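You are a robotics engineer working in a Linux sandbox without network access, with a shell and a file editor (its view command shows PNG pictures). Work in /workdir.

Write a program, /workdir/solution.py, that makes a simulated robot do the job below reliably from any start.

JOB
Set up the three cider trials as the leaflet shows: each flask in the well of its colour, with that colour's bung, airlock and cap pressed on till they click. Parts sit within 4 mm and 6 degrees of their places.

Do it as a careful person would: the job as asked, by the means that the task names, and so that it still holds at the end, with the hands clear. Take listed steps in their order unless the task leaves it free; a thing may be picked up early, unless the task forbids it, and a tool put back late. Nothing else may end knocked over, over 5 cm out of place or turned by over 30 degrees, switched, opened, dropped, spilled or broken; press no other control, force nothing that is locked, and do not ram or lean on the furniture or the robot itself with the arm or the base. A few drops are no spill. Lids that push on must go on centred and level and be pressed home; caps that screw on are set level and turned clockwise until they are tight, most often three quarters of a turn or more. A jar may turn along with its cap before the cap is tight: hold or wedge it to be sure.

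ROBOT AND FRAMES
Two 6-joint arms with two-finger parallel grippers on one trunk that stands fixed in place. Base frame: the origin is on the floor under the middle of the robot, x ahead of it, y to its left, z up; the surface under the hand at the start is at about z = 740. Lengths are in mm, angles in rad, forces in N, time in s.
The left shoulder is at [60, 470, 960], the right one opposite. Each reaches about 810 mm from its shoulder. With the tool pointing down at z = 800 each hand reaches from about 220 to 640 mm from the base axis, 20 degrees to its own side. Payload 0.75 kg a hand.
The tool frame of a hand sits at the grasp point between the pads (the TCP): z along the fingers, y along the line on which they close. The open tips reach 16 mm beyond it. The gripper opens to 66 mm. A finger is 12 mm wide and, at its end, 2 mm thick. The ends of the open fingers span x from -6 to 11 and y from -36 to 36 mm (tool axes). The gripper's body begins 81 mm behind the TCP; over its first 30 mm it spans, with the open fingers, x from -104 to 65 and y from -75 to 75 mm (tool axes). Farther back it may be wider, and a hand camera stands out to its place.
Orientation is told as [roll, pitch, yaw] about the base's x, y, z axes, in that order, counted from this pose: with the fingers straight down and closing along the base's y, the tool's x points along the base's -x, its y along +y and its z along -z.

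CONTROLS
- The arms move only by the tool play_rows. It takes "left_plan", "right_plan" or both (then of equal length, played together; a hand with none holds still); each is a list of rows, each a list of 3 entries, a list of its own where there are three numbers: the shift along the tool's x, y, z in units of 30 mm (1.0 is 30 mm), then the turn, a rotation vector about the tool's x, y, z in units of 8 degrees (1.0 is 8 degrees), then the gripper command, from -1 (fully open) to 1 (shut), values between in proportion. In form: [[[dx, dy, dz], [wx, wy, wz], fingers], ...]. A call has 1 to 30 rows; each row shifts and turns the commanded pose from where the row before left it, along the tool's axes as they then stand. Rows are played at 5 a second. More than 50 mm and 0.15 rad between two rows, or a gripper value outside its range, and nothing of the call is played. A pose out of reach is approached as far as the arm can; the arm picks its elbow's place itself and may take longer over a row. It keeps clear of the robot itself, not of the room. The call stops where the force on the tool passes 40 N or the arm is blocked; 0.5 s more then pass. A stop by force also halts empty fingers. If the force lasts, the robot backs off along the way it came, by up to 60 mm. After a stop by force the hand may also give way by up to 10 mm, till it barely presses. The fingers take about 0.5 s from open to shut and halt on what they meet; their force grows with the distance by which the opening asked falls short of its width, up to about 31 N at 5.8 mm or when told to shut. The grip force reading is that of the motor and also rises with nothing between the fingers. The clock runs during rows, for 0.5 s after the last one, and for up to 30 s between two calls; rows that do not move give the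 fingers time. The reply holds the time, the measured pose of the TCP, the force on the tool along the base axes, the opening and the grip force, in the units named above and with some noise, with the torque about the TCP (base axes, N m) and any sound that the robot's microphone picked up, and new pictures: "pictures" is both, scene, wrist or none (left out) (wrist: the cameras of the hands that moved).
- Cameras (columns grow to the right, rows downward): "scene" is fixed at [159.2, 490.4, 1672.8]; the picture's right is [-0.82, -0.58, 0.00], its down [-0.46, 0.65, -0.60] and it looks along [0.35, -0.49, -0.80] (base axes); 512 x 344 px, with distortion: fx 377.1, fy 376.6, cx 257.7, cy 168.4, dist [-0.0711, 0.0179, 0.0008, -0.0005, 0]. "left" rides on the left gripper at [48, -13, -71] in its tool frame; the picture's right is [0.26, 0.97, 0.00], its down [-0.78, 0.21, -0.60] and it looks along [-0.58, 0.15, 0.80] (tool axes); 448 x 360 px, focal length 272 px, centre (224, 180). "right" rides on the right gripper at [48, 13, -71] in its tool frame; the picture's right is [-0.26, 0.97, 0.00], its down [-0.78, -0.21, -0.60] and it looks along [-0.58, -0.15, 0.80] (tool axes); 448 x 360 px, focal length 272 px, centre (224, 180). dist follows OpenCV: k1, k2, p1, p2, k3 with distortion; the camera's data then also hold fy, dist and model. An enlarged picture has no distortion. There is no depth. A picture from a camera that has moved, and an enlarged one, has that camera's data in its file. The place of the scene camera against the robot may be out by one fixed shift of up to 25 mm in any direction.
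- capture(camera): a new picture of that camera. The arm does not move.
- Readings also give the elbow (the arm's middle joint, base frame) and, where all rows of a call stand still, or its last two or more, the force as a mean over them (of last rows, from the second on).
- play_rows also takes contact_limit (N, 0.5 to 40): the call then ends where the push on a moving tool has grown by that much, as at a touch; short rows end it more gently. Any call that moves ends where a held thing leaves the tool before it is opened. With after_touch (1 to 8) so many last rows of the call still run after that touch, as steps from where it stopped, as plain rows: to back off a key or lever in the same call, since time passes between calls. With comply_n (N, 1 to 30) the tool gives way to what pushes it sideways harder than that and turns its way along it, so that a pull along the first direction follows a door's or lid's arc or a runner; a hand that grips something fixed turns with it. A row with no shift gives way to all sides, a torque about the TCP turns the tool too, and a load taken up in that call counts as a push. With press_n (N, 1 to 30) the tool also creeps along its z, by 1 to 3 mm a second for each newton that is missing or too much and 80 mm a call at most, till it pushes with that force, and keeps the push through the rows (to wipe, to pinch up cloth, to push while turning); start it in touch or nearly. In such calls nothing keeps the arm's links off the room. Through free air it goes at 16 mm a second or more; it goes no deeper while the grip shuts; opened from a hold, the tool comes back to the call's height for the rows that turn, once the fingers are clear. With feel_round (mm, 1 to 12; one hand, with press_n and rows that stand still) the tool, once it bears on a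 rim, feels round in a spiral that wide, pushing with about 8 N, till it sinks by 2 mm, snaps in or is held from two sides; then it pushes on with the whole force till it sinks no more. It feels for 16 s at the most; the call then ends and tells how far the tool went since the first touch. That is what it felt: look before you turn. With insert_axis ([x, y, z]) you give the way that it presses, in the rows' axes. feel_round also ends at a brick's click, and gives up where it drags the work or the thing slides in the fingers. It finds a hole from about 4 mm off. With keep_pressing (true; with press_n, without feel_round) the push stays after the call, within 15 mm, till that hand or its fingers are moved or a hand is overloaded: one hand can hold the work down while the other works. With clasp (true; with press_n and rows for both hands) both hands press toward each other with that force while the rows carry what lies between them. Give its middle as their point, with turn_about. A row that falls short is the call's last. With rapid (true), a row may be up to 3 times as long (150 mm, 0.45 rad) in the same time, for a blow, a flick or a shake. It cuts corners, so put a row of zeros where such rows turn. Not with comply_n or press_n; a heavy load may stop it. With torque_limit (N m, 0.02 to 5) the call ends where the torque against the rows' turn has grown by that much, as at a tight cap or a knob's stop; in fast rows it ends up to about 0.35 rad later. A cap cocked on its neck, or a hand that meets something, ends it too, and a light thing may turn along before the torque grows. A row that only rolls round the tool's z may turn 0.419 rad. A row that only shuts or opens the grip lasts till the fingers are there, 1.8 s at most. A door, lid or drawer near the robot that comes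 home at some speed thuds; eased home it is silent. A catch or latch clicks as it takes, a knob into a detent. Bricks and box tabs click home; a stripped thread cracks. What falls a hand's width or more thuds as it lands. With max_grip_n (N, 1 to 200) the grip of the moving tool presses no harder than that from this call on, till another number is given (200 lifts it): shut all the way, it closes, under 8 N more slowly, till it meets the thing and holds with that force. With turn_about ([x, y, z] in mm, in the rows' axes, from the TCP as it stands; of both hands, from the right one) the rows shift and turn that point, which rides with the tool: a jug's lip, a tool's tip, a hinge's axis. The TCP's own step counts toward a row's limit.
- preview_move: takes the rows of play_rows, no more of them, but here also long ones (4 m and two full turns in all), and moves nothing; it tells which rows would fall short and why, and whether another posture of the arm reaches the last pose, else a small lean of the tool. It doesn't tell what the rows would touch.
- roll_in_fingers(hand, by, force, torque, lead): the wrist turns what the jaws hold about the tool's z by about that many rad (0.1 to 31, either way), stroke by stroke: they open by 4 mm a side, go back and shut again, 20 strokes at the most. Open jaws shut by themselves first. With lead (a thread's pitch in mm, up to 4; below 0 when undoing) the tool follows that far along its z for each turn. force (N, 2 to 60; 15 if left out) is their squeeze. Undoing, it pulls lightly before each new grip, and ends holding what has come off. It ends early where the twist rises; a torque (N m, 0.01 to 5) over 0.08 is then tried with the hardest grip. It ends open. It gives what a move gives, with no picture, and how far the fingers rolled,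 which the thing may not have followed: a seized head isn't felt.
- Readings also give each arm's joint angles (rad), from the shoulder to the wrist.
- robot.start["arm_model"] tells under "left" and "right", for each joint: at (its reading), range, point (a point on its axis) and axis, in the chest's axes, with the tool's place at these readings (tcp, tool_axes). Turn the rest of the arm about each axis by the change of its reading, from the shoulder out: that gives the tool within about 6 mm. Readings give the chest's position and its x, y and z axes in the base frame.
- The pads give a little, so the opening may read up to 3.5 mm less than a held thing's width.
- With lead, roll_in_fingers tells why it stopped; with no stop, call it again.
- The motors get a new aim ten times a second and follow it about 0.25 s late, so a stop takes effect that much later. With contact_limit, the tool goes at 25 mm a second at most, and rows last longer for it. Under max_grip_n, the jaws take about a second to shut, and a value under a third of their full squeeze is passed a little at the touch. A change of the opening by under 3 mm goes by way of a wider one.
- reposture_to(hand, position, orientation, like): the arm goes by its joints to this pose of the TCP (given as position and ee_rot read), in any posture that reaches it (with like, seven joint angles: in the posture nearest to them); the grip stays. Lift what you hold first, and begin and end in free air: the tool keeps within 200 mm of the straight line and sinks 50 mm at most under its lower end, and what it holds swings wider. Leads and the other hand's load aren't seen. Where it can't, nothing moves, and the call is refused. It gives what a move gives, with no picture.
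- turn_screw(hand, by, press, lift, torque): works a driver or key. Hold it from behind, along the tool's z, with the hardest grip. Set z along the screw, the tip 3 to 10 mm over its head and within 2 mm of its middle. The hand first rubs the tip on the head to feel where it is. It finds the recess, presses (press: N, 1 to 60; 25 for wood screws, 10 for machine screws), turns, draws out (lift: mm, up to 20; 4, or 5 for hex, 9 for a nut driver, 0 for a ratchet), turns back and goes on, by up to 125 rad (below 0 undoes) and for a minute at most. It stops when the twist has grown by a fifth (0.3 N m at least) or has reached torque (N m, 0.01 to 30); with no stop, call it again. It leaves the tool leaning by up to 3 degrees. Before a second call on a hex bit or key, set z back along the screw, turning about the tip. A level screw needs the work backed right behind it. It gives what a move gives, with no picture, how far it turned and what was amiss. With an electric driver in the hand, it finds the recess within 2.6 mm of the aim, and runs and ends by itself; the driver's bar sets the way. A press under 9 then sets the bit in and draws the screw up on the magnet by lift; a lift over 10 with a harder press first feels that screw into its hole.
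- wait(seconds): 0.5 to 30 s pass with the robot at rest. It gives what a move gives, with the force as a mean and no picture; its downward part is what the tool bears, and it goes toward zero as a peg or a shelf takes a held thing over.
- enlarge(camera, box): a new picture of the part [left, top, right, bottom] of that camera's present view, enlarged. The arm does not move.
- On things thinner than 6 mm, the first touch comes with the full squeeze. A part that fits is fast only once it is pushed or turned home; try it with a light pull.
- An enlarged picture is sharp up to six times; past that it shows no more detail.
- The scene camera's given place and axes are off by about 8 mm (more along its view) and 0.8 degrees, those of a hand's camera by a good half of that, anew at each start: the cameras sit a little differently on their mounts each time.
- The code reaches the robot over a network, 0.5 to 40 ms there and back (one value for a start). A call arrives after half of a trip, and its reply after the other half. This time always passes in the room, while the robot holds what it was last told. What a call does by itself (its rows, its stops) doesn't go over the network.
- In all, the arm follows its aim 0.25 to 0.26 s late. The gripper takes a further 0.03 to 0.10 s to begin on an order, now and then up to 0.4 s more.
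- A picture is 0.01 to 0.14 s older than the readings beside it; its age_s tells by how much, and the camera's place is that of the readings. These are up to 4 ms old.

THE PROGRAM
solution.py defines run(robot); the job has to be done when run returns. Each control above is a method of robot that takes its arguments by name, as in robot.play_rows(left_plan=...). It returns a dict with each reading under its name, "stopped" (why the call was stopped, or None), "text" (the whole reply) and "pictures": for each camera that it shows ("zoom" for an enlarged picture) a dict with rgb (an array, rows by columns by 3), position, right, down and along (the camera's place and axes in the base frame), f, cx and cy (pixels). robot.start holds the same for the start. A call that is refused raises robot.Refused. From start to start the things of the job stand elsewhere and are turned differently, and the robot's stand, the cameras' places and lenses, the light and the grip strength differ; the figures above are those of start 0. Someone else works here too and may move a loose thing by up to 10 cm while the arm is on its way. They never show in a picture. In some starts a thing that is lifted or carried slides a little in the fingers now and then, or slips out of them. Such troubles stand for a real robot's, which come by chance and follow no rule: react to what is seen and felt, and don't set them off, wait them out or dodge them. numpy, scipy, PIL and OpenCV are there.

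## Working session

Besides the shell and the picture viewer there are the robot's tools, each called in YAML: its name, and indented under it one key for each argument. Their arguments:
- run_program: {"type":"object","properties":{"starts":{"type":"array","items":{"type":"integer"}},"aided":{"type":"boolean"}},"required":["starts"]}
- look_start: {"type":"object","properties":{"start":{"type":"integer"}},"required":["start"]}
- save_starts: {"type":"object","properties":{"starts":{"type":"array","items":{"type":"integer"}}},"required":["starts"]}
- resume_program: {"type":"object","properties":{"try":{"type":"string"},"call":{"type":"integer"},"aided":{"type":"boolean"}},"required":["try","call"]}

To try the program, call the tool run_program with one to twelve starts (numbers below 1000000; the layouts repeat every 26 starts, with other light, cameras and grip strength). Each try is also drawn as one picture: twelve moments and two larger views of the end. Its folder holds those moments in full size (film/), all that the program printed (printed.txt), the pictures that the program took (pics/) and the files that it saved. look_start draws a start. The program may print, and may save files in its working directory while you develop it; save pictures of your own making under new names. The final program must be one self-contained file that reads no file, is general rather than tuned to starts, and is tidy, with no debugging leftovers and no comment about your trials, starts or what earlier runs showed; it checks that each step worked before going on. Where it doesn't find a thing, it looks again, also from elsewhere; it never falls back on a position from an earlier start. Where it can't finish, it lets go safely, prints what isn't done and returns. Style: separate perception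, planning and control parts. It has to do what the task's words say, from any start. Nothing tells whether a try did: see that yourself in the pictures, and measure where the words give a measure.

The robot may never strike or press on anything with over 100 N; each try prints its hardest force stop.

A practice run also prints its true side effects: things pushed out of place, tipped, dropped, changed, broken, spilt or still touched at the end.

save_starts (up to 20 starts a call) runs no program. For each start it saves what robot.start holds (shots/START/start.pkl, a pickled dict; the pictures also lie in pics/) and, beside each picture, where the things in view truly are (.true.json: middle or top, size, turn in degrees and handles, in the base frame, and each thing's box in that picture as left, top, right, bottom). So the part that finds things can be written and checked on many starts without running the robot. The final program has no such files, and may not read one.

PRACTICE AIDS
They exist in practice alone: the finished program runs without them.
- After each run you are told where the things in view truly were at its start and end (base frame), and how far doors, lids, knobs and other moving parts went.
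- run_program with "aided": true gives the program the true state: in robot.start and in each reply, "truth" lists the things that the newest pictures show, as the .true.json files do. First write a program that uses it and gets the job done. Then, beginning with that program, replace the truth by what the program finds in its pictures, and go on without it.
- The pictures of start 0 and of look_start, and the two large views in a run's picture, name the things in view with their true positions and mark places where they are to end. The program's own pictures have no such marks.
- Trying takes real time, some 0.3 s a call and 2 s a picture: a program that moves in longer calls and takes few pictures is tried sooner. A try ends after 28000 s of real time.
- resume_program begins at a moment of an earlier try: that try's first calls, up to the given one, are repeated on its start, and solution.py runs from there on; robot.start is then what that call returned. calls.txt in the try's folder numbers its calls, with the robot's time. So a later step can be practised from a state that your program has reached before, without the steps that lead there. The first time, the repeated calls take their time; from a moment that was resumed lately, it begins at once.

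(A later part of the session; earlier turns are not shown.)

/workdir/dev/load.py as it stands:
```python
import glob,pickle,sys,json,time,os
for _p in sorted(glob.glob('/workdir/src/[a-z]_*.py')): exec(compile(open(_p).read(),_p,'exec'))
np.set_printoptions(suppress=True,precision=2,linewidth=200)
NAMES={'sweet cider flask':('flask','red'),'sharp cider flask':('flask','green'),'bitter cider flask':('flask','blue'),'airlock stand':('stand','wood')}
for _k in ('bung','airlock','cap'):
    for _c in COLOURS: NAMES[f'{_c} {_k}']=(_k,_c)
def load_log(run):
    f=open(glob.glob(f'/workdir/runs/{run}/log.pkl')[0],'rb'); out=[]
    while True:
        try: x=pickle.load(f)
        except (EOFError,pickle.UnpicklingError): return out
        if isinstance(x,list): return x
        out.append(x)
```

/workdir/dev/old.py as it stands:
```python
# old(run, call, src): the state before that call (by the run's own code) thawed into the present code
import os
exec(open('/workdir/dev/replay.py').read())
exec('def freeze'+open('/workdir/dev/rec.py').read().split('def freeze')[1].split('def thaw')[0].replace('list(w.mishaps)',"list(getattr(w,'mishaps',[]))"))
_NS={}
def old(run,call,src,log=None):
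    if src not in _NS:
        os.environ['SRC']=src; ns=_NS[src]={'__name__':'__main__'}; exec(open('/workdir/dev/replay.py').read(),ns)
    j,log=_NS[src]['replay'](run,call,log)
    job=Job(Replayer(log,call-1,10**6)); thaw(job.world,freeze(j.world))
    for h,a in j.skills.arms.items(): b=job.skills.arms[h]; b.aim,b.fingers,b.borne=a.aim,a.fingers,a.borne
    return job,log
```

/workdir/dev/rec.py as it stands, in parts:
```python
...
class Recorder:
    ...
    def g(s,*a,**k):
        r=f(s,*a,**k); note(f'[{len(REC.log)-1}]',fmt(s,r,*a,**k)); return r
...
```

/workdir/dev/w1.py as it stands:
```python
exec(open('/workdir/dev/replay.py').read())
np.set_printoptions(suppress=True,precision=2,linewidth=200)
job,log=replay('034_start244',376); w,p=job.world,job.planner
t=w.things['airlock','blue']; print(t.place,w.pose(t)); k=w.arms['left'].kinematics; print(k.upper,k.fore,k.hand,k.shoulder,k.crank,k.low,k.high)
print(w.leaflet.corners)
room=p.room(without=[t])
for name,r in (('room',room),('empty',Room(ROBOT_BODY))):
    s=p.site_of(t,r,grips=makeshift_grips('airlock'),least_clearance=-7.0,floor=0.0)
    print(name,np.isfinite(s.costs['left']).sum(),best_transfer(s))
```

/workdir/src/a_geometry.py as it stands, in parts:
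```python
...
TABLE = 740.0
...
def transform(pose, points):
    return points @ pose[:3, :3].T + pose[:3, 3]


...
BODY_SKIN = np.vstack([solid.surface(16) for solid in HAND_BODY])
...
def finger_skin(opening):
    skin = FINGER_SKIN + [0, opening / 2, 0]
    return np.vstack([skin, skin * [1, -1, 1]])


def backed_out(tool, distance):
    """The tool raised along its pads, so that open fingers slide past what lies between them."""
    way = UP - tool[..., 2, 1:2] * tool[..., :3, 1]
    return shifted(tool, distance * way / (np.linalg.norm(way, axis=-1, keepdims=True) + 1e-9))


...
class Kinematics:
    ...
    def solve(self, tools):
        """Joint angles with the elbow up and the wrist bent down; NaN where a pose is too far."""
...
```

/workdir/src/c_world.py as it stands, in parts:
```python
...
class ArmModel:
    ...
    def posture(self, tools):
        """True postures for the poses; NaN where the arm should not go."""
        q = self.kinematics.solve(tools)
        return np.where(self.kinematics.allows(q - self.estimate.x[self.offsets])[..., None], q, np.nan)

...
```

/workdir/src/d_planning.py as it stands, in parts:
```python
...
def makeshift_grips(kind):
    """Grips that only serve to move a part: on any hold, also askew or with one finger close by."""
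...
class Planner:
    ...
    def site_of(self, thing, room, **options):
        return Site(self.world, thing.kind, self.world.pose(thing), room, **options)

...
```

View /workdir/dev/m.png

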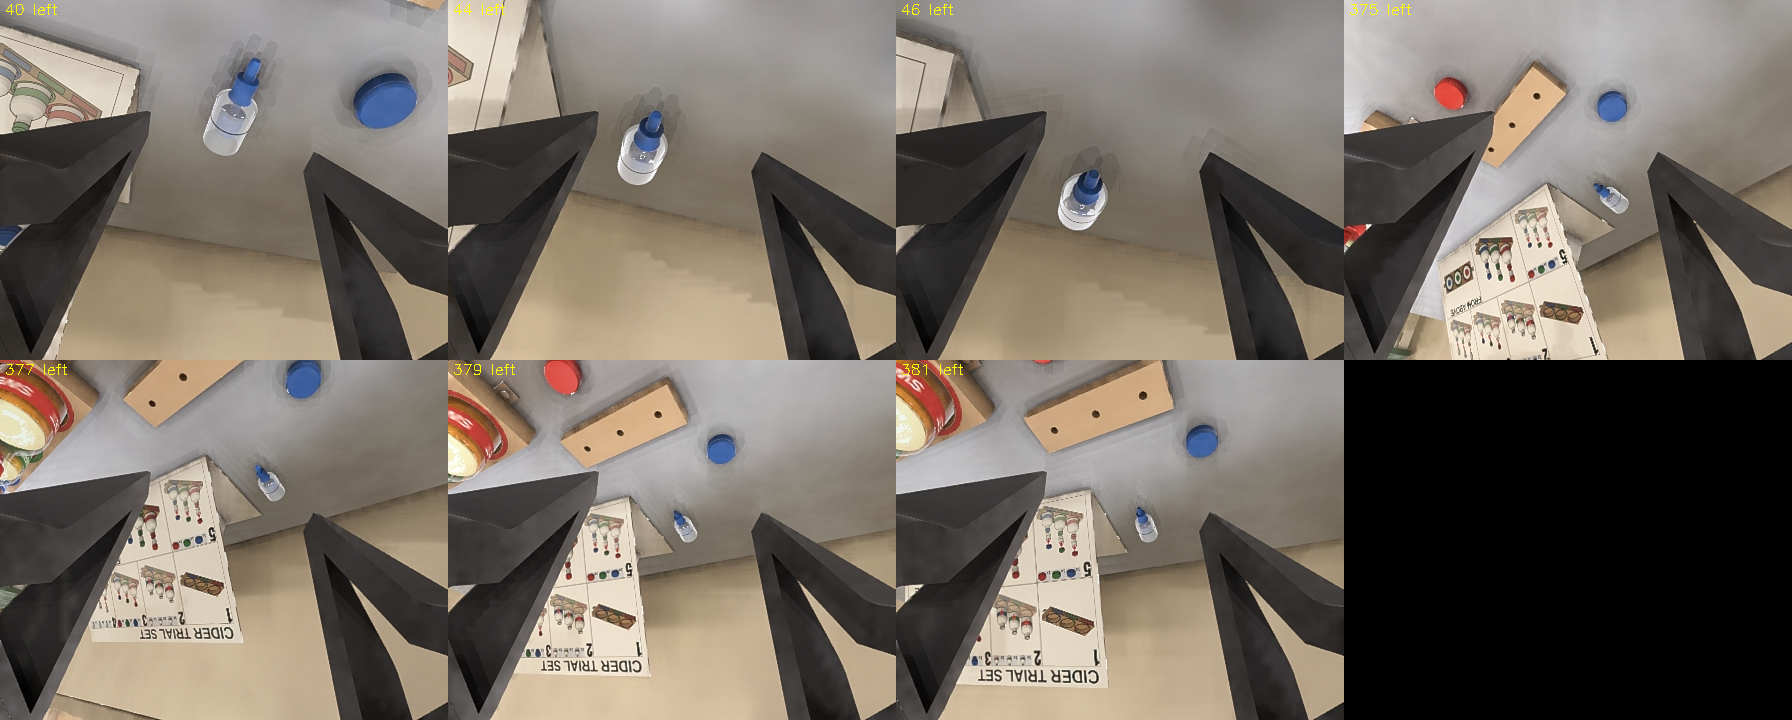

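```bash
cd /workdir; cat src/c_world.py
```

```text
class Filter:
    """An iterated Kalman filter over blocks of numbers."""

    def __init__(self):
        self.x, self.cov = np.zeros(0), np.zeros((0, 0))

    def add(self, spread):
        block = np.arange(len(self.x), len(self.x) + len(spread))
        self.x = np.pad(self.x, (0, len(spread)))
        self.cov = np.pad(self.cov, (0, len(spread)))
        self.fade(block, 0.0, spread)
        return block

    def fade(self, block, keep, spread):
        """Keeps that share of what is known of a block and lets the rest start anew."""
        self.x[block] *= keep
        self.cov[block] *= keep
        self.cov[:, block] *= keep
        self.cov[block, block] += (1 - keep ** 2) * np.square(spread)

    def slopes(self, function, active, x):
        value = function(x)
        columns = []
        for index in active:
            moved = x.copy()
            moved[index] += 1e-4
            columns.append((function(moved) - value) / 1e-4)
        return value, np.column_stack(columns)

    def derive(self, block, function, active, spread):
        """Makes a block a function of the active numbers, plus fresh noise."""
        value, slopes = self.slopes(function, active, self.x)
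        step = np.eye(len(self.x))
        step[block] = 0
        step[np.ix_(block, active)] = slopes
        self.x[block] = value
        self.cov = step @ self.cov @ step.T
        self.cov[block, block] += np.square(spread)

    def update(self, residuals, active, gate=np.inf):
        """Takes in whitened residuals unless they contradict what is known by more than the gate."""
        prior = self.cov[np.ix_(active, active)]
        weight = np.linalg.inv(prior)
        change, x = np.zeros(len(active)), self.x.copy()
        for _ in range(3):
            value, slopes = self.slopes(residuals, active, x)
            posterior = np.linalg.inv(weight + slopes.T @ slopes)
            change = posterior @ slopes.T @ (slopes @ change - value)
            x[active] = self.x[active] + change
        if change @ weight @ change > gate:
            return False
        gain = self.cov[:, active] @ weight
        self.x += gain @ change
        self.cov += gain @ (posterior - prior) @ gain.T
        self.cov = (self.cov + self.cov.T) / 2
        return True


@dataclass
class ArmState:
    """What an arm's motors read, and the mass that it carries."""
    q: np.ndarray
    opening: float
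    torques: np.ndarray


class ArmModel:
    """Where a hand and its camera truly are, given the readings and the filter's numbers."""

    DRIFT = np.array([1.3, 1.3, 1.3, 0.25 * DEG, 0.25 * DEG, 0.25 * DEG])

    def __init__(self, kinematics, lens, mount, estimate):
        self.kinematics, self.lens, self.nominal_mount, self.estimate = kinematics, lens, mount, estimate
        self.gains = np.ones(3)
        self.offsets = estimate.add(np.array([0.6, 0.6, 0.8, 2.5, 2.5, 2.5]) * DEG)
        self.flex = estimate.add([1e-5, 0.002, 0.002, 0.012, 0.012, 1e-5])
        self.drift = estimate.add(self.DRIFT)
        self.fingers = estimate.add([1.0, 1.0, 1.0])
        self.mounting = estimate.add([4, 4, 4, 0.4 * DEG, 0.4 * DEG, 0.4 * DEG])
        self.numbers = np.arange(self.offsets[0], self.mounting[-1] + 1)
        self.state = None

    def take(self, state):
        """Takes a new reading; the part of the error that no joint explains fades with travel."""
        if self.state is not None:
            travel = np.abs(state.q - self.state.q).sum() / 1.2
            travel += np.abs(state.torques - self.state.torques).sum() / 8
            self.estimate.fade(self.drift, np.exp(-travel), self.DRIFT)
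        self.state = state

    def tool(self, x=None):
        x, state = self.estimate.x if x is None else x, self.state
        pose = self.kinematics.forward(state.q + x[self.offsets] + x[self.flex] * state.torques)
        drift = x[self.drift]
        return make_pose(transform(pose, x[self.fingers]) + drift[:3], rotation(drift[3:]) @ pose[:3, :3])

    def mount(self, x=None):
        change = (self.estimate.x if x is None else x)[self.mounting]
        return make_pose(self.nominal_mount[:3, 3] + change[:3], rotation(change[3:]) @ self.nominal_mount[:3, :3])

    def camera(self, x=None):
        return self.tool(x) @ self.mount(x)

    def posture(self, tools):
        """True postures for the poses; NaN where the arm should not go."""
        q = self.kinematics.solve(tools)
        return np.where(self.kinematics.allows(q - self.estimate.x[self.offsets])[..., None], q, np.nan)

    def reading_for(self, tools, load):
        """The joint readings with which the hand will truly be at the poses."""
        x = self.estimate.x
        axes = rotation(-x[self.drift][3:]) @ tools[..., :3, :3]
        q = self.kinematics.solve(make_pose(tools[..., :3, 3] - x[self.drift][:3] - axes @ x[self.fingers], axes))
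        return q - x[self.offsets] - x[self.flex] * self.kinematics.gravity(q, load)


@dataclass(eq=False)
class Thing:
    """A thing of the job. Its place is None (unknown), "table", "stack" or the hand that holds it."""
    kind: str
    colour: str
    numbers: np.ndarray
    base: np.ndarray = None
    place: str = None
    last_seen: np.ndarray = None
    trust: int = 0
    clicked: bool = False

    @property
    def shape(self):
        return SHAPES[self.kind]

    @property
    def is_fast(self):
        return self.clicked and self.place == "stack"

    @property
    def may_have_tumbled(self):
        return self.last_seen is not None

    def __str__(self):
        return f"{self.colour} {self.kind}"


class World:
    """All that is known of the arms and the things, kept up to date from the pictures."""

    NEARBY = 140.0

    def __init__(self, start):
        self.estimate = Filter()
        self.arms = {}
        for hand in HANDS:
            kinematics = Kinematics(start["arm_model"][hand], np.array(start["chest position"]))
            data = start["pictures"][hand]
            axes = Rotation.from_matrix(np.column_stack([data["right"], data["down"], data["along"]]))
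            mount = inverse(read_pose(start, hand)) @ make_pose(data["position"], axes.as_matrix())
            self.arms[hand] = ArmModel(kinematics, Lens(data), mount, self.estimate)
        names = [(kind, colour) for kind in ("well",) + STACK for colour in COLOURS] + [("stand", "wood")]
        self.things = {name: Thing(*name, self.estimate.add(np.ones(5))) for name in names}
        self.leaflet = None
        self.mishaps = []

    # ---- where things are

    def known(self, *kinds):
        return [t for t in self.things.values() if t.place and (not kinds or t.kind in kinds)]

    def loose_flasks(self):
        return [flask for flask in self.known("flask") if flask.place == "table"]

    def held_by(self, hand):
        return next((t for t in self.things.values() if t.place == hand), None)

    def load(self, hand):
        held = self.held_by(hand)
        return held.shape.mass if held else 0.0

    def carried_skin(self, hand):
        """Points on what a hand holds, in its tool frame."""
        held = self.held_by(hand)
        return transform(self.local_pose(held), held.shape.skin) if held else np.zeros((0, 3))

    def support(self, thing):
        """The thing on which this one is to sit."""
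        return self.things[(("well",) + STACK)[STACK.index(thing.kind)], thing.colour]

    def local_pose(self, thing, x=None):
        return nudged(thing.base, (self.estimate.x if x is None else x)[thing.numbers])

    def pose(self, thing, x=None):
        if thing.is_fast:
            return self.seat(thing, x)
        local = self.local_pose(thing, x)
        return self.arms[thing.place].tool(x) @ local if thing.place in HANDS else local

    def numbers(self, thing):
        """The filter's numbers on which the thing's pose depends."""
        if thing.is_fast:
            return self.numbers(self.support(thing))
        return np.union1d(thing.numbers, self.arms[thing.place].numbers) if thing.place in HANDS else thing.numbers

    def seat(self, thing, x=None):
        """The pose of the thing when it is home, on its support or where that is to be."""
        below = self.support(thing)
        under = self.pose(below, x) if below.kind == "well" or below.place == "stack" else self.seat(below, x)
        return make_pose(transform(under, UP * SEAT_HEIGHT[thing.kind]), under[:3, :3])

    def off_seat(self, thing):
        return self.pose(thing)[:3, 3] - self.seat(thing)[:3, 3]

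    def mark_centre(self, thing):
        return transform(self.pose(thing), thing.shape.marks[-1].mean(axis=0))

    def solids_of(self, thing, pose=None):
        pose = self.pose(thing) if pose is None else pose
        return [solid.at(pose) for solid in thing.shape.body]

    def rack(self):
        wells = [self.pose(well)[:3, 3] for well in self.known("well")]
        if len(wells) < 2:
            return []
        axes = turn_z(azimuth_of(wells[-1] - wells[-2]))
        sides = (-RACK_REACH, RACK_REACH)
        around = box(sides, sides, (-RACK_HEIGHT, -1.5)) @ axes.T
        return [Solid(np.vstack([well * [1, 1, 0] + (TABLE + RACK_HEIGHT) * UP + around for well in wells]))]

    def rack_middle(self):
        return np.mean([self.pose(well)[:3, 3] for well in self.known("well")], axis=0)

    def furniture(self):
        return self.rack() + ([self.leaflet] if self.leaflet else [])

    def ledges(self):
        """What a dropped thing may rest on besides the table."""
        return self.rack() + [solid for stand in self.known("stand") for solid in self.solids_of(stand)]

    def floor_under(self, kind, pose):
        """The height of what a thing in that pose seems to rest on."""
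        middle = transform(pose, UP * SHAPES[kind].height / 2)
        floors = [ledge.top for ledge in self.ledges() if kind in STACK
                  and ledge.distance(np.array([[*middle[:2], ledge.top - 1]]))[0] < 8]
        return min([TABLE] + floors, key=lambda floor: abs(floor + rest_height(kind, pose) - pose[2, 3]))

    def arm_solids(self, hand):
        arm = self.arms[hand]
        return (finger_solids(arm.tool(), arm.state.opening) + [solid.at(arm.tool()) for solid in HAND_BODY]
                + [arm.kinematics.forearm_solid(arm.state.q)])

    def scene_for(self, thing, hand):
        """What may hide the thing from a hand's camera, but for that hand's own fingers."""
        solids = self.arm_solids(other(hand)) + (self.furniture() if thing.kind != "well" else [])
        marks = []
        for neighbour in self.known():
            if neighbour is not thing:
                solids += self.solids_of(neighbour)
                if neighbour.colour == thing.colour and neighbour.kind not in ("well", "flask"):
                    marks += [transform(self.pose(neighbour), mark) for mark in neighbour.shape.marks]
        return Scene(solids, marks)

    def with_fingers(self, scene, hand, tool=None):
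        arm = self.arms[hand]
        fingers = finger_solids(arm.tool() if tool is None else tool, arm.state.opening)
        return Scene(scene.solids + fingers, scene.same_colour)

    # ---- changes of place

    def carry_over(self, thing, place, source, active, spread):
        """Gives the thing the source's pose, and an uncertainty that follows the source's."""
        base = source(self.estimate.x)

        def change(x):
            after = source(x)
            return np.concatenate([after[:3, 3] - base[:3, 3], rotation_vector(inverse(base) @ after)[:2]])

        self.estimate.derive(thing.numbers, change, active, spread)
        thing.place, thing.base = place, base

    def loosen(self, thing, changes):
        """Allows for independent changes of a thing's pose, one in each row."""
        self.estimate.cov[np.ix_(thing.numbers, thing.numbers)] += changes.T @ changes

    def may_have_slid(self, thing, shift, turn):
        """A held thing can slide along the pads and swing about the line between them."""
        swing = turn * np.append(np.cross([0, 1, 0], self.local_pose(thing)[:3, 3]), [0, 1])
        self.loosen(thing, np.vstack([np.diag([shift, 0, shift, 0, 0]), swing]))

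    def may_have_shifted(self, colour):
        """A flask has some play in its well."""
        self.loosen(self.things["flask", colour], np.diag([1.0, 1.0, 0, 0.1 * DEG, 0.1 * DEG]))

    def grasped(self, thing, hand, square):
        """The fingers have shut on the thing. A square grip centres it; any other may also have turned it."""
        arm = self.arms[hand]
        before = inverse(arm.tool()) @ self.pose(thing)
        spin = make_pose(axes=turn_z(np.arctan2(-before[1, 0], before[1, 1])))
        spread = [0.7, 10, 0.7, 0.3, 1.5 * DEG] if square else [3, 6, 3, 8 * DEG, 8 * DEG]
        self.carry_over(thing, hand, lambda x: inverse(arm.tool(x)) @ self.pose(thing, x) @ spin,
                        np.union1d(arm.numbers, thing.numbers), spread)
        if square:
            self.estimate.update(lambda x: self.local_pose(thing, x)[1, 2:] / [0.6 * DEG, 0.4], thing.numbers)

    def released(self, thing, place):
        """The thing has been let go of where the hand held it, on the table or on its stack."""
        pose = self.pose(thing)
        spin = make_pose(axes=turn_z(np.arctan2(-pose[2, 0], pose[2, 1]) if is_lying(pose) else 0.0))
        self.carry_over(thing, place, lambda x: self.pose(thing, x) @ spin, self.numbers(thing),
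                        [2, 2, 3, 3 * DEG, 3 * DEG])
        thing.trust = 2
        if not thing.is_fast:
            rest = come_to_rest(thing.kind, pose) if place == "table" else make_pose(self.seat(thing)[:3, 3])
            held_fast = [2, 3] if is_lying(pose) else [0, 1, 3]
            spread = np.array([0.2 * DEG] * 3 + [0.6])
            self.estimate.update(lambda x: ((self.pose(thing, x) - rest)[2] / spread)[held_fast], thing.numbers)

    def heard_click(self):
        for part in filter(None, map(self.held_by, HANDS)):
            if part.kind in PARTS and norm(self.off_seat(part)) < SEAT_DEPTH[part.kind] + 5:
                part.clicked = True

    def lost(self, thing):
        thing.last_seen, thing.place, thing.clicked = self.pose(thing)[:3, 3], None, False
        thing.last_seen[2] = TABLE

    def may_be_in_seat(self, thing):
        """Whether a thing is missing and was lost so near its seat that it may have fallen into that."""
        return (thing.kind in STACK and not thing.place and thing.may_have_tumbled
                and self.support(thing).place == "stack"
                and norm(thing.last_seen[:2] - self.seat(thing)[:2, 3]) < 80)

    def suppose_in_seat(self, thing):
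        """Expects a missing thing to sit loose in its seat."""
        depth = SEAT_DEPTH[thing.kind] if thing.kind in PARTS else 0.0
        thing.place, thing.base, thing.trust = "table", shifted(self.seat(thing), UP * depth / 3), 1
        self.estimate.fade(thing.numbers, 0.0, [2, 2, 1 + depth / 3, 2 * DEG, 2 * DEG])

    # ---- pictures

    @contextlib.contextmanager
    def looking_back(self):
        """Lets the arms be put where they were for earlier pictures, and brings them back after."""
        now = {hand: arm.state for hand, arm in self.arms.items()}
        yield
        self.recall(now)

    def recall(self, states):
        for hand, state in states.items():
            self.arms[hand].take(state)

    def review(self, pictures, things=None):
        with self.looking_back():
            for picture in pictures:
                self.recall(picture.states)
                self.observe(picture, things)

    def calibrate_camera(self, pictures):
        """Finds a camera's colour cast, and its place on the hand from the fingers, which stay dark."""
        first, arm = pictures[0], self.arms[pictures[0].hand]
        arm.gains = white_balance([picture.rgb for picture in pictures])
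        darkest = cv2.GaussianBlur(np.max([p.rgb for p in pictures], axis=(0, 3)) / np.float32(255), (0, 0), 0.6)
        before = self.estimate.x.copy(), self.estimate.cov.copy()
        for reach in (40, 30, 20, 12, 8, 5, 3, 2):
            points, normals, edges = finger_edges(darkest, first, arm.mount(), reach)
            self.estimate.x, self.estimate.cov = before[0].copy(), before[1].copy()
            self.estimate.update(
                lambda x: ((first.project(arm.mount(x), points) - edges) * normals).sum(axis=1) / (0.3 * reach),
                arm.mounting)

    def locate_leaflet(self, pictures):
        shots = []
        with self.looking_back():
            for picture in pictures:
                self.recall(picture.states)
                shots.append((picture, self.arms[picture.hand].camera()))
        self.leaflet = find_leaflet(triangulate(shots), self.rack_middle())

    def fuse(self, thing, sighting, picture, gate):
        """Takes a sighting into the filter. An outline's errors are far from independent."""
        arm, count = self.arms[picture.hand], len(sighting.points)
        noise = np.hypot(0.5, 0.25 * sighting.scale) * np.sqrt(max(count / 12, 1))
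        swelling = np.hypot(0.4, 0.25 * sighting.scale)
        common = 1 - 1 / np.sqrt(1 + count * (swelling / noise) ** 2)
        turn = self.pose(thing)[:3, :3].T @ sighting.pose[:3, :3]
        points = sighting.points @ (shortest_turn(turn[:, 2], UP) @ turn).T

        def residuals(x):
            pixels = picture.project(arm.camera(x), transform(self.pose(thing, x), points))
            off = ((pixels - sighting.edges) * sighting.normals).sum(axis=1)
            return (off - common * off.mean()) / noise

        return self.estimate.update(residuals, np.union1d(arm.numbers, self.numbers(thing)), gate)

    def spread_in(self, thing, picture):
        """How far the thing may be from where the picture's camera expects it."""
        arm, pose = self.arms[picture.hand], self.pose(thing)
        camera = arm.camera()

        def change(x):
            seen = camera @ inverse(arm.camera(x)) @ self.pose(thing, x)
            return np.concatenate([seen[:3, 3] - pose[:3, 3], rotation_vector(inverse(pose) @ seen)[:2]])

        active = np.union1d(arm.numbers, self.numbers(thing))
        slopes = self.estimate.slopes(change, active, self.estimate.x)[1]
        return np.sqrt(np.diag(slopes @ self.estimate.cov[np.ix_(active, active)] @ slopes.T))

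    def share_in_sight(self, thing, hand, tool=None, lens=None, scene=None):
        """How much of a thing's outline a hand's camera should see."""
        arm = self.arms[hand]
        camera = (arm.tool() if tool is None else tool) @ arm.mount()
        scene = self.with_fingers(scene or self.scene_for(thing, hand), hand, tool)
        return outline(thing.kind, self.pose(thing), lens or arm.lens, camera, scene)[2].mean()

    def track(self, thing, picture):
        """The thing's outline near where it should be, or None."""
        spread = 1.5 * self.spread_in(thing, picture) + [1, 1, 1, 0.01, 0.01]
        scene = self.with_fingers(self.scene_for(thing, picture.hand), picture.hand)
        sighting = fit_outline(thing.kind, thing.colour, self.pose(thing), spread, np.clip(2 * spread[:3].max(), 4, 20),
                               picture, self.arms[picture.hand].camera(), scene)
        good = sighting and sighting.match > MATCH_TO_TRACK[thing.kind] and sighting.in_sight > 0.25
        return sighting if good else None

    def seems_there(self, thing, picture):
        """Whether a part whose outline cannot be fitted shows its colour where it should be."""
        scene = self.with_fingers(self.scene_for(thing, picture.hand), picture.hand)
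        return thing.kind in PARTS and shows_colour(thing.kind, thing.colour, self.pose(thing), picture,
                                                    self.arms[picture.hand].camera(), scene)

    def has_left(self, flask, picture):
        """Whether a picture from close above shows that a flask is no longer in its place."""
        arm = self.arms[picture.hand]
        picture.sort_colours(arm.gains)
        return foam_is_elsewhere(self.pose(flask), picture, arm.camera())

    def fits_in(self, thing, pose):
        """Whether a thing could lie there without cutting into anything that is as sure to be there."""
        if thing.kind == "well":
            return on_table(pose[:3, 3])
        skin = transform(pose, thing.shape.skin)
        neighbours = self.known("flask") if thing.kind == "flask" else self.known()
        solids = self.furniture() + [solid for neighbour in neighbours if neighbour is not thing
                                     for solid in self.solids_of(neighbour)]
        return on_table(pose[:3, 3]) and all(solid.distance(skin).min() > -7 for solid in solids)

    def guesses(self, thing, mask, picture, camera):
        if thing.kind not in STACK:
            return template_guesses(thing.kind, mask, picture, camera)
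        tilts, guesses = RESTING_TILTS[thing.kind][:None if thing.may_have_tumbled else 1], []
        ledges = self.ledges() if thing.kind in PARTS else self.rack() * thing.may_have_tumbled
        for floor in [TABLE] + [ledge.top for ledge in ledges]:
            poses = (flask_guesses(floor, mask, picture, camera) if thing.kind == "flask"
                     else part_guesses(thing.kind, tilts, floor, mask, picture, camera))
            guesses += [pose for pose in poses if floor in (TABLE, self.floor_under(thing.kind, pose))]
        if thing.kind == "flask":
            return guesses
        if thing.place == "table" and thing.may_have_tumbled and not is_lying(self.pose(thing)):
            guesses.append(self.pose(thing) @ make_pose(UP * thing.shape.height, turn_x(np.pi)))
        return guesses

    def looks_right(self, thing, sighting, picture):
        """Whether what lies within a sighted outline suits the thing."""
        camera = self.arms[picture.hand].camera()
        if thing.kind in ("bung", "cap"):
            verdict = end_looks_right(sighting, picture, camera, thing.may_have_tumbled and sighting.clear)
            return verdict if verdict is not None else thing.kind == "bung" or not thing.may_have_tumbled
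        return thing.kind != "flask" or shows_foam(sighting, picture, camera)

    def candidates(self, thing, picture):
        """Sightings, good or poor, of what may be the thing anywhere on the table; the best first."""
        arm = self.arms[picture.hand]
        camera, scene = arm.camera(), self.with_fingers(self.scene_for(thing, picture.hand), picture.hand)
        mask = picture.masks[thing.colour].copy()
        for mark in scene.same_colour + (
                [solid.corners for solid in self.rack()] if thing.kind == "stand" else []):
            if np.all((mark - camera[:3, 3]) @ camera[:3, 2] > 20):
                corners = picture.project(camera, mark)
                cv2.fillConvexPoly(mask, corners[hull_order(corners)].astype(np.int32), 0)
        guesses = self.guesses(thing, mask, picture, camera)
        doubt = 3 if thing.kind == "well" else 1
        reach = {"flask": 20, "stand": 14, "airlock": 7}.get(thing.kind, 10)
        sightings = []
        for guess in guesses:
            spread = resting_spread(guess, 20, 4 * doubt, 1.5 * DEG * doubt)
            sighting = fit_outline(thing.kind, thing.colour, guess, spread, reach, picture, camera, scene)
            if sighting and self.fits_in(thing, sighting.pose) and self.looks_right(thing, sighting, picture):
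                sightings.append(sighting)
        return sorted(sightings, key=lambda sighting: -sighting.score)

    def best_find(self, thing, picture):
        return next((sighting for sighting in self.candidates(thing, picture) if sighting.convincing), None)

    def is_outdone(self, thing, sighting, picture):
        """Whether a bung or cap that may have tumbled suits a clear picture better when it lies another way."""
        if not (thing.kind in ("bung", "cap") and thing.place == "table" and thing.may_have_tumbled and sighting.clear):
            return False
        rival = self.best_find(thing, picture)
        return (bool(rival) and angle_between(rival.pose[:3, 2], sighting.pose[:3, 2]) > 0.3
                and (rival.match > sighting.match + 0.06 or not self.looks_right(thing, sighting, picture)))

    def discover(self, thing, sighting, picture):
        """Takes a thing as resting on the table where it was sighted."""
        if thing.place == "table" and angle_between(sighting.pose[:3, 2], self.pose(thing)[:3, 2]) < 0.3:
            if self.fuse(thing, sighting, picture, gate=25):
                return True
        floor = self.floor_under(thing.kind, sighting.pose)
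        thing.place, thing.base = "table", come_to_rest(thing.kind, sighting.pose, floor)
        height, tilt = (1.0, 2 * DEG) if thing.kind == "airlock" or floor > TABLE else (0.4, 0.2 * DEG)
        if thing.kind in PARTS and is_lying(thing.base):
            height, tilt = 1.0, 2 * DEG
        if thing.kind == "airlock" and sighting.pose[2, 2] > 0.7:
            thing.base, height = make_pose(sighting.pose[:3, 3]), 5.0
        self.estimate.fade(thing.numbers, 0.0, resting_spread(thing.base, 30, height, tilt))
        if not self.fuse(thing, sighting, picture, gate=40):
            self.lost(thing)
            return False
        thing.trust = 0
        for neighbour in self.known(*PARTS) if thing.kind == "flask" else ():
            if neighbour.place == "table" and not self.fits_in(neighbour, self.pose(neighbour)):
                self.lost(neighbour)
        return True

    def observe(self, picture, things=None):
        """Updates what the picture shows; tells for each thing if it was seen, missing or unclear (None)."""
        picture.sort_colours(self.arms[picture.hand].gains)
        things = list(self.things.values()) if things is None else things
        result, doubtful = dict.fromkeys(things), [thing for thing in things if not thing.place]
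        for thing in [thing for thing in things if thing.place]:
            expected = self.share_in_sight(thing, picture.hand, lens=picture)
            if expected < 0.3:
                continue
            sighting = self.track(thing, picture)
            if sighting and not self.is_outdone(thing, sighting, picture) and self.fuse(thing, sighting, picture, 40):
                result[thing] = True
            elif expected > 0.6:
                result[thing] = None if self.seems_there(thing, picture) else False
                if thing.place == "table":
                    doubtful.append(thing)
        for thing in doubtful:
            found = self.best_find(thing, picture)
            well_known = thing.place and thing.trust > 1
            if found and not (well_known and norm((found.pose - self.pose(thing))[:3, 3]) > self.NEARBY):
                result[thing] = self.discover(thing, found, picture)
        for thing, seen in result.items():
            if seen is not None and thing.place:
                thing.trust = min(thing.trust + (1 if seen else -1), 3)
                if thing.trust <= 0 and thing.place == "table":
                    self.lost(thing)
        return result


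def read_pose(reply, hand):
    axes = Rotation.from_euler("xyz", reply[f"{hand}_ee_rot"]).as_matrix() @ FINGERS_DOWN
    return make_pose(reply[f"{hand}_position"], axes)
```

```bash
cd /workdir; cat >> dev/w1.py <<'E'
arm=w.arms['left']; print('offsets',w.estimate.x[arm.offsets],w.estimate.x[arm.flex]*1000)
s=p.site_of(t,room,grips=makeshift_grips('airlock'),least_clearance=-7.0,floor=0.0)
q=k.solve(s.tools); ok=np.isfinite(q[...,0]); print('solvable',ok.sum(),'allowed',np.isfinite(arm.posture(s.tools)[...,0]).sum(),'above',np.isfinite(arm.posture(backed_out(s.tools,45))[...,0]).sum())
idx=np.argwhere(ok)
rows=[]
for i,j in idx:
    T=s.tools[i,j]; g=s.grips[i]
    low=min(transform(T,finger_skin(g.opening))[:,2].min()-TABLE,99); b=transform(T,BODY_SKIN)[:,2].min()-TABLE
    if low>0 and b>0: rows.append((g.cost,T[:3,3],T[:3,2],q[i,j],q[i,j,2]-k.crank,low,b))
print(len(rows))
for r in sorted(rows,key=lambda r:-min(r[4],r[3][4]))[:15]: print(*r)
E
python dev/w1.py
```

```text
None [[  0.08  -0.     1.   764.75]
 [  1.     0.    -0.08 284.79]
 [ -0.     1.     0.   755.98]
 [  0.     0.     0.     1.  ]]
305.8227918255929 299.9537297651089 199.74371078960164 [ 59.9 470.2 960. ] 0.1960588310868796 [-2.95 -1.8   0.46 -2.    0.22 -2.95] [2.95 1.2  3.01 2.   2.1  2.95]
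[[ 684.82 -220.16  740.  ]
 [ 712.67  235.1   740.  ]
 [ 877.46 -231.94  740.  ]
 [ 905.31  223.31  740.  ]
 [ 819.6  -228.4  1005.  ]
 [ 847.44  226.85 1005.  ]]
room 0 None
empty 0 None
offsets [ 0.01  0.   -0.    0.01  0.02  0.01] [ 0.    0.06  0.34 -4.77 -4.14  0.  ]
solvable 158424 allowed 0 above 2779
59542
0.5 [797.   282.13 764.91] [ 0.86 -0.07 -0.5 ] [-0.3   1.38  0.51  0.72  0.28 -0.81] 0.31149450798110445 9.683913308159731 6.958504638264571
0.5 [797.04 282.6  764.9 ] [ 0.86 -0.1  -0.5 ] [-0.29  1.37  0.53  0.66  0.25 -0.8 ] 0.3352289737168934 8.405111025096403 5.557740100669321
0.5 [797.08 283.06 764.86] [ 0.86 -0.12 -0.5 ] [-0.28  1.36  0.55  0.58  0.22 -0.76] 0.3554827015845594 7.1471374480697705 4.185426412170386
2.8203342353535286 [805.51 278.72 764.28] [ 0.85 -0.25 -0.47] [-0.24  1.44  0.42 -0.2   0.21  0.32] 0.22207522813117808 6.985723447550299 0.160157576438678
0.5 [797.12 283.52 764.8 ] [ 0.86 -0.15 -0.49] [-0.27  1.35  0.57  0.48  0.19 -0.7 ] 0.3727588329475503 5.913440595213501 2.845324989199412
0.5 [797.16 283.98 764.72] [ 0.85 -0.17 -0.49] [-0.26  1.35  0.58  0.33  0.16 -0.6 ] 0.3873996251482662 4.707401943848367 1.5411089566077862
4.576353564340887 [795.93 281.28 764.68] [ 0.74 -0.41 -0.54] [-0.18  1.48  0.28 -0.63  0.49  0.92] 0.08855124734975045 5.0842864701072585 8.532883963835047
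4.576353564340887 [795.97 281.74 764.71] [ 0.73 -0.44 -0.52] [-0.17  1.48  0.28 -0.72  0.49  0.97] 0.0872854816886201 6.539364539310782 6.971012088073394
4.576353564340887 [795.89 280.83 764.62] [ 0.74 -0.38 -0.56] [-0.19  1.48  0.27 -0.53  0.49  0.87] 0.07821107570504665 3.6591136065075034 10.115051712478135
4.576353564340887 [796.   282.19 764.73] [ 0.73 -0.47 -0.5 ] [-0.16  1.5   0.27 -0.8   0.5   1.01] 0.07382475604839678 8.020359546271493 5.433717067440284
1.791977823162311 [811.36 278.86 764.52] [-0.88 -0.16 -0.45] [-0.17   nan   nan   nan   nan   nan] nan 9.601029106778014 0.03193534214267402
1.791977823162311 [811.33 278.42 764.4 ] [-0.88 -0.13 -0.46] [-0.18   nan   nan   nan   nan   nan] nan 8.332502388884905 0.32909006205477453
1.791977823162311 [811.29 277.99 764.26] [-0.88 -0.11 -0.47] [-0.18   nan   nan   nan   nan   nan] nan 6.64653894020114 0.2645164713660506
1.791977823162311 [811.25 277.56 764.09] [-0.88 -0.08 -0.48] [-0.19   nan   nan   nan   nan   nan] nan 4.986232239818833 0.24326735519787235
1.791977823162311 [811.22 277.14 763.9 ] [-0.87 -0.06 -0.48] [-0.19   nan   nan   nan   nan   nan] nan 3.3561330729971814 0.2654009559007591
```

```bash
cd /workdir; cat dev/lay.py; echo ------; cat dev/nud.py | head -40; echo -----; cat dev/base.py | head -30; grep -l . runs/*_start{9,35,61,87,217}/notes.txt 2>/dev/null | while read f; do echo $f; grep "take blue cap\|END" $f | cut -c1-200; done
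```

```text
import json
for s in range(26):
    t={}
    for c in ['scene','left','right']:
        for x in json.load(open(f'shots/{s}/pics/000_{c}.true.json'))['things']: t[x['name']]=x
    print(s,' '.join(f"{''.join(w[:2] for w in n.split())}:{x['centre'][0]:.0f},{x['centre'][1]:.0f}"+(f"@{x['yaw']:.0f}" if 'airlock' in n else '')+(f"T{x['tilt']}" if (x['tilt']!=0)!=(n.endswith('airlock')) else '') for n,x in t.items()))
------
exec(open('/workdir/dev/load.py').read())
np.set_printoptions(precision=0,formatter={'float':lambda v:f'{v:5.0f}'})
run,h,lo,hi=sys.argv[1],sys.argv[2],int(sys.argv[3]),int(sys.argv[4])
log=load_log(run); st=log[0][2]; k=Kinematics(st['arm_model'][h],np.array(st['chest position'])); q=k.solve(read_pose(st,h)); T=k.forward(q-Arm.OWN_SAG*k.gravity(q,0))
for i,(name,a,r) in enumerate(log):
    if h+'_position' not in r: continue
    q0=q; q=k.solve(read_pose(r,h))
    if name=='play_rows' and h+'_plan' in a:
        T0=T
        for d,w,g in a[h+'_plan']: T=T@make_pose(np.array(d)*30,rotation(np.array(w)*8*DEG))
        c0,c=k.solve(T0),k.solve(T); fr=Arm.FRICTION+Arm.FRICTION_PER_TORQUE*np.abs(k.gravity(q,0))
        if lo<=i<=hi: print(i,len(a[h+'_plan']),'dT',T[:3,3]-T0[:3,3],'dP',k.forward(q)[:3,3]-k.forward(q0)[:3,3],'dc',(c-c0)*1e3,'dq',(q-q0)*1e3,'lag',(c-q+Arm.OWN_SAG*k.gravity(q,0))*1e3, 'fr',fr[:3]*1e3 if i==lo else '')
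-----
import numpy as np, pickle, cv2
from scipy.spatial.transform import Rotation as Rot
R0=np.diag([-1.,1,-1])
SH={'left':np.array([60,470,960.]),'right':np.array([60,-470,960.])}
def rot_of(e): return Rot.from_euler('xyz',e).as_matrix()@R0
def eul_of(R): return Rot.from_matrix(R@R0).as_euler('xyz')
def lean(az,tilt,roll=0.):
    "tool leaning towards azimuth az by tilt (deg), rolled about its z"
    return Rot.from_euler('z',az,degrees=True).as_matrix()@Rot.from_euler('y',-tilt,degrees=True).as_matrix()@R0@Rot.from_euler('z',roll,degrees=True).as_matrix()
def azim(h,p): d=np.array(p)-SH[h]; return np.degrees(np.arctan2(d[1],d[0]))
class Bot:
    def __init__(s,robot):
        s.r=robot; s.last=dict(robot.start); s.grip={'left':-1.,'right':-1.}; s.log=[('start',{},robot.start)]
    def call(s,name,**k):
        r=getattr(s.r,name)(**k); s.last.update(r); s.log.append((name,k,r)); return r
    def pose(s,h): return np.array(s.last[h+'_position']),rot_of(s.last[h+'_ee_rot'])
    def rows(s,h,p,R,step=30.,ang=0.12,extra=0):
        p0,Ra=s.pose(h); w=Rot.from_matrix(Ra.T@R).as_rotvec(); d=np.array(p)-p0
        n=int(max(1,np.ceil(np.linalg.norm(d)/step),np.ceil(np.linalg.norm(w)/ang)))
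        out=[]
        for i in range(n):
            Ri=Ra@Rot.from_rotvec(w*i/n).as_matrix()
            out.append([(Ri.T@d/n/30).tolist(),(w/n/np.radians(8)).tolist(),s.grip[h]])
        return out+[[[0,0,0],[0,0,0],s.grip[h]]]*extra
    def move(s,h,p,R,pictures='none',step=30.,extra=0,**k):
        rows=s.rows(h,p,R,step,extra=extra)
        while rows:
            r=s.call('play_rows',**{h+'_plan':rows[:30]},pictures=pictures if len(rows)<=30 else 'none',**k); rows=rows[30:]
            if r['stopped']: break
        p1,R1=s.pose(h)
runs/019_start9/notes.txt
take blue cap left cost 6.98 widths [39. 39.] sq False q [-0.75  1.18  0.65  0.35  1.01 -0.89] open 66 at [577.  69. 740.] z [ 0.42  0.   -0.91]
take blue cap left cost 6.98 widths [39. 39.] sq False q [-0.75  1.19  0.63  0.34  1.02 -0.88] open 66 at [577.  68. 739.] z [ 0.42  0.   -0.91]
END 467s cpu 69s 180 calls; relay ga | 84:the fingers shut to 0 mm and not on the blue airlock | 108:the fingers shut to 0 mm and not on the blue airlock | relay ra | 155:the left hand does not get wh
runs/022_start9/notes.txt
take blue cap left cost 6.44 widths [39.   39.37] sq False q [-0.69  1.16  0.67  0.12  0.98 -0.69] open 59 at [577.  69. 740.] z [ 0.32 -0.13 -0.94]
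take blue cap left cost 6.51 widths [39.   39.37] sq False q [-0.69  1.16  0.66  0.12  0.98 -0.69] open 51 at [577.  68. 740.] z [ 0.32 -0.13 -0.94]
END 1042s cpu 122s 508 calls; relay ga | 80:the left hand does not get where it is sent | relay bc | relay ra | relay rf | 190:the left hand has no free path | relay rf | 431:no hand can bring the blu
runs/023_start35/notes.txt
END 1248s cpu 153s 521 calls; relay ga | relay ra | relay ba | relay rf | 518:no hand can bring the blue cap to its place | 518:no hand can bring the blue cap to its place | 518:no hand can bring the 
runs/024_start61/notes.txt
take blue cap left cost 5.90 widths [39. 40.] sq False q [-0.65  1.2   0.57 -0.04  1.11  2.59] open 50 at [577.  69. 740.] z [ 0.18 -0.18 -0.97]
take blue cap right cost 0.06 widths [39 39] sq True q [ 1.17  1.07  0.82  0.01  1.07 -0.06] open 66 at [298.  90. 740.] z [ 0.06  0.16 -0.98]
END 1548s cpu 200s 593 calls; relay ga | relay ra | relay bc | 107:the left hand does not get where it is sent | relay ba | relay rf | 403:the red airlock slipped out of the fingers | relay ra
runs/029_start87/notes.txt
take blue cap left cost 8.56 widths [39.   39.37] sq False q [-0.68  1.16  0.67  0.11  0.98 -0.66] open 66 at [578.  69. 740.] z [ 0.31 -0.14 -0.94]
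take blue cap right cost 0.22 widths [39 39] sq True q [ 1.12  0.85  1.26  0.19  0.95 -1.21] open 66 at [269.  24. 740.] z [-0.11  0.14 -0.98]
END 1590s cpu 127s 588 calls; relay ga | relay ra | relay bc | relay ba | 168:the red flask is not where it was | relay rf
runs/031_start217/notes.txt
take blue cap left cost 8.95 widths [39 39] sq False q [-0.71  1.21  0.57  0.2   1.07 -0.79] open 66 at [578.  70. 740.] z [ 0.34 -0.06 -0.94]
take blue cap right cost 0.20 widths [39 39] sq True q [ 1.12  0.84  1.3   0.18  0.92 -1.08] open 66 at [271.  22. 740.] z [-0.09  0.15 -0.98]
END 1214s cpu 155s 618 calls; relay ga | relay ra | relay bc | 112:the fingers shut to 0 mm and not on the blue airlock | relay ba | 167:noclick green flask | relay rf | 220:the left hand was stopped:
```

```bash
cd /workdir; cat dev/mklay2.py | head -30; echo ----; cat dev/lr2.py | head -30; echo ----; cat dev/far4.py | head -40; ls -t dev/*.py | head -20
```

```text
# adds layouts from the survey checkpoints of aided runs
exec(open('/workdir/dev/old.py').read())
exec(open('/workdir/dev/rec.py').read().split('def note')[0].split('    def save(s): s.f.close()\n')[1])
out=pickle.load(open('/workdir/dev/layouts.pkl','rb'))
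for d in sorted(glob.glob('/workdir/runs/02[2-9]_start*')):
    run=os.path.basename(d); n=int(run.split('start')[1])%26
    if n in out or not os.path.exists(d+'/cp_survey.pkl'): continue
    cp=pickle.load(open(d+'/cp_survey.pkl','rb')); w=thaw(World(cp['start']),cp['world']); log=load_log(run); truth=truth_at(log,30)
    if not truth: continue
    e=np.median([transform(w.pose(w.things[NAMES[k]]),UP*w.things[NAMES[k]].shape.height/2)-t['centre'] for k,t in truth.items() if k in NAMES and w.things[NAMES[k]].place],axis=0)*[1,1,0]
    out[n]=dict(things={k:shifted(w.pose(t),-e) for k,t in w.things.items() if t.place},leaflet=w.leaflet.corners-e); print(run,n,len(out[n]['things']))
pickle.dump(out,open('/workdir/dev/layouts.pkl','wb'))
----
import sys,time,re
exec(open('/workdir/dev/replay.py').read())
np.set_printoptions(suppress=True,precision=2,linewidth=200)
runs={}
for p in sorted(glob.glob('/workdir/runs/02[3-9]*/cp_*_green_flask.pkl')+glob.glob('/workdir/runs/03[01]*/cp_*_green_flask.pkl')):
    run=p.split('/')[-2]; k=int(run.split('start')[1])%26
    if k not in runs or runs[k].split('/')[-2]!=run or int(p.split('cp_')[1].split('_')[0])<int(runs[k].split('cp_')[1].split('_')[0]): runs[k]=p
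for k,p in sorted(runs.items()):
    run=p.split('/')[-2]; log0=pickle.load(open(f'/workdir/runs/{run}/log.pkl','rb'))
    cp=pickle.load(open(p,'rb')); R=Replayer([log0],0,1); job=Job(R); w=thaw(job.world,cp['world']); pl=job.planner
    fl=[w.things['flask',c] for c in COLOURS]; out=[]
    if any(t.place!='table' for t in fl): print(k,'skip'); continue
    pos=' '.join(f'{t.colour[0]}{w.pose(t)[:2,3].round()}' for t in fl)+f' rack {w.rack_middle()[:2].round()}'
    if sys.argv[1]=='near': fl.sort(key=lambda t:norm(w.pose(t)[:2,3]-w.rack_middle()[:2]+[float(sys.argv[2]),0]))
    for t in fl:
        for _ in range(3):
            tr=pl.next_transfer(t)
            if not tr: out.append('NOTR'); break
            h=tr.take.hand; a=w.arms[h]; o=w.arms[other(h)]
            o.state=ArmState(pl.parking(other(h)),66,o.state.torques)
            def put(tool,load): q=a.reading_for(tool,load); a.state=ArmState(q,34,a.kinematics.gravity(q,load))
            put(tr.take.tool,0); w.grasped(t,h,True)
            d=pl.drawn_in(t); put(shifted(a.tool() if d is None else d,45*UP),0.5)
            st=tr.bring or pl.put_away(t); H=WELL_DEPTH+CARRYING_GAP['flask'] if tr.bring else 40
            t0=time.time(); path=pl.route(h,a.kinematics.solve(shifted(st.tool,UP*H)))
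            if path is None: out.append('NOPATH'); break
            P=a.kinematics.forward(np.vstack(path))[:,:3,3]; top=P[:,2].max()
            out.append(f'{t.colour[0]}{h[0].upper()}{st.cost:.1f}'+(f'[HIGH {top:.0f}]' if top>935 else '')+(f'({time.time()-t0:.0f}s)' if time.time()-t0>2 else ''))
            put(st.tool,0.5); w.released(t,'stack' if tr.bring else 'table'); a.state=ArmState(pl.parking(h),66,a.state.torques)
            if tr.bring: break
----
exec(open('/workdir/dev/top.py').read().split("if __name__=='__main__':\n    ims")[0])
from scipy.optimize import differential_evolution
SK=np.vstack([s.surface(3) for s in SHAPES['airlock'].body]); ims=[]
def opt(n,colour,hand,t_rng,width,depth,roll):
    job=Job(F()); w=job.world; setup(w,CACHE[n]); th=w.things['airlock',colour]; P=w.pose(th); arm=w.arms[hand]; k=arm.kinematics
    room=job.planner.room(without=w.known(*PARTS))
    def build(v):
        t,az,sl,ro,off,xo=v; c=transform(P,UP*t)
        axes=turn_z(azimuth_of(c-k.shoulder)+az*DEG)@turn_y(-(90-sl)*DEG)@FINGERS_DOWN@turn_z(ro*DEG); T=make_pose(c-axes@(TIP_CENTRE-depth*UP+[xo,0,0]),axes)
        loc=transform(inverse(T)@P,SK); b=loc[covered(FINGER_END[:,::2],loc[:,::2],0.),1]
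        if not len(b): return None
        lo,hi=b.min()-4-off,b.max()+4-off; return shifted(T,axes[:,1]*(lo+hi)/2),hi-lo,np.ptp(b)-width,np.degrees(np.arcsin(abs(axes[:,1]@P[:3,2])))
    def f(v,show=False):
        r=build(v)
        if r is None: return 200
        T,op,spare,skew=r; q=k.solve(T)
        if np.isnan(q).any(): return 100
        skew=abs(skew-roll); viol=(q-k.high).clip(0).sum()+(k.low-q).clip(0).sum(); low=transform(T,finger_skin(op))[:,2].min()-TABLE
        cl=room.clearance(k,q,op)
        if show: print(n,colour,hand,'w',width,v.round(1),'op',round(op),'spare',round(spare),'skew',round(skew),'low',round(low,1),'viol',round(viol,3),'clear',round(cl,1),q); ims.append(top(w,finger_solids(T,op)+[s.at(T) for s in HAND_BODY],k=1.6)[200:700,750:1350])
        return -min(cl,8)+300*viol+3*max(1-low,0)+max(op-66,0)+max(spare-14,0)+max(skew-35,0)+0.03*skew
    r=differential_evolution(f,[t_rng,(-60,60),(25,80),(-180,180),(-3,3),(-3,3)],maxiter=60,popsize=14,seed=0,polish=False); f(r.x,True)
for n,c,hs in ((0,'red',['right']),(12,'green',['left','right'])):
    for h in hs:
        opt(n,c,h,(38,72),32,3,0); opt(n,c,h,(17,26),15.6,3,0); opt(n,c,h,(53,55),43,-9,90)
ims+=[ims[0]*0]*(-len(ims)%3); cv2.imwrite('/workdir/dev/m.png',np.vstack([np.hstack(ims[i:i+3]) for i in range(0,len(ims),3)]))
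dev/w1.py
dev/ff.py
dev/res2.py
dev/lr2.py
dev/lr.py
dev/fdrop.py
dev/q9.py
dev/q8.py
dev/q7.py
dev/q6.py
dev/t5.py
dev/t4.py
dev/nc.py
dev/replay.py
dev/rec.py
dev/srch.py
dev/hl3.py
dev/hl2.py
dev/hl.py
dev/full.py
```

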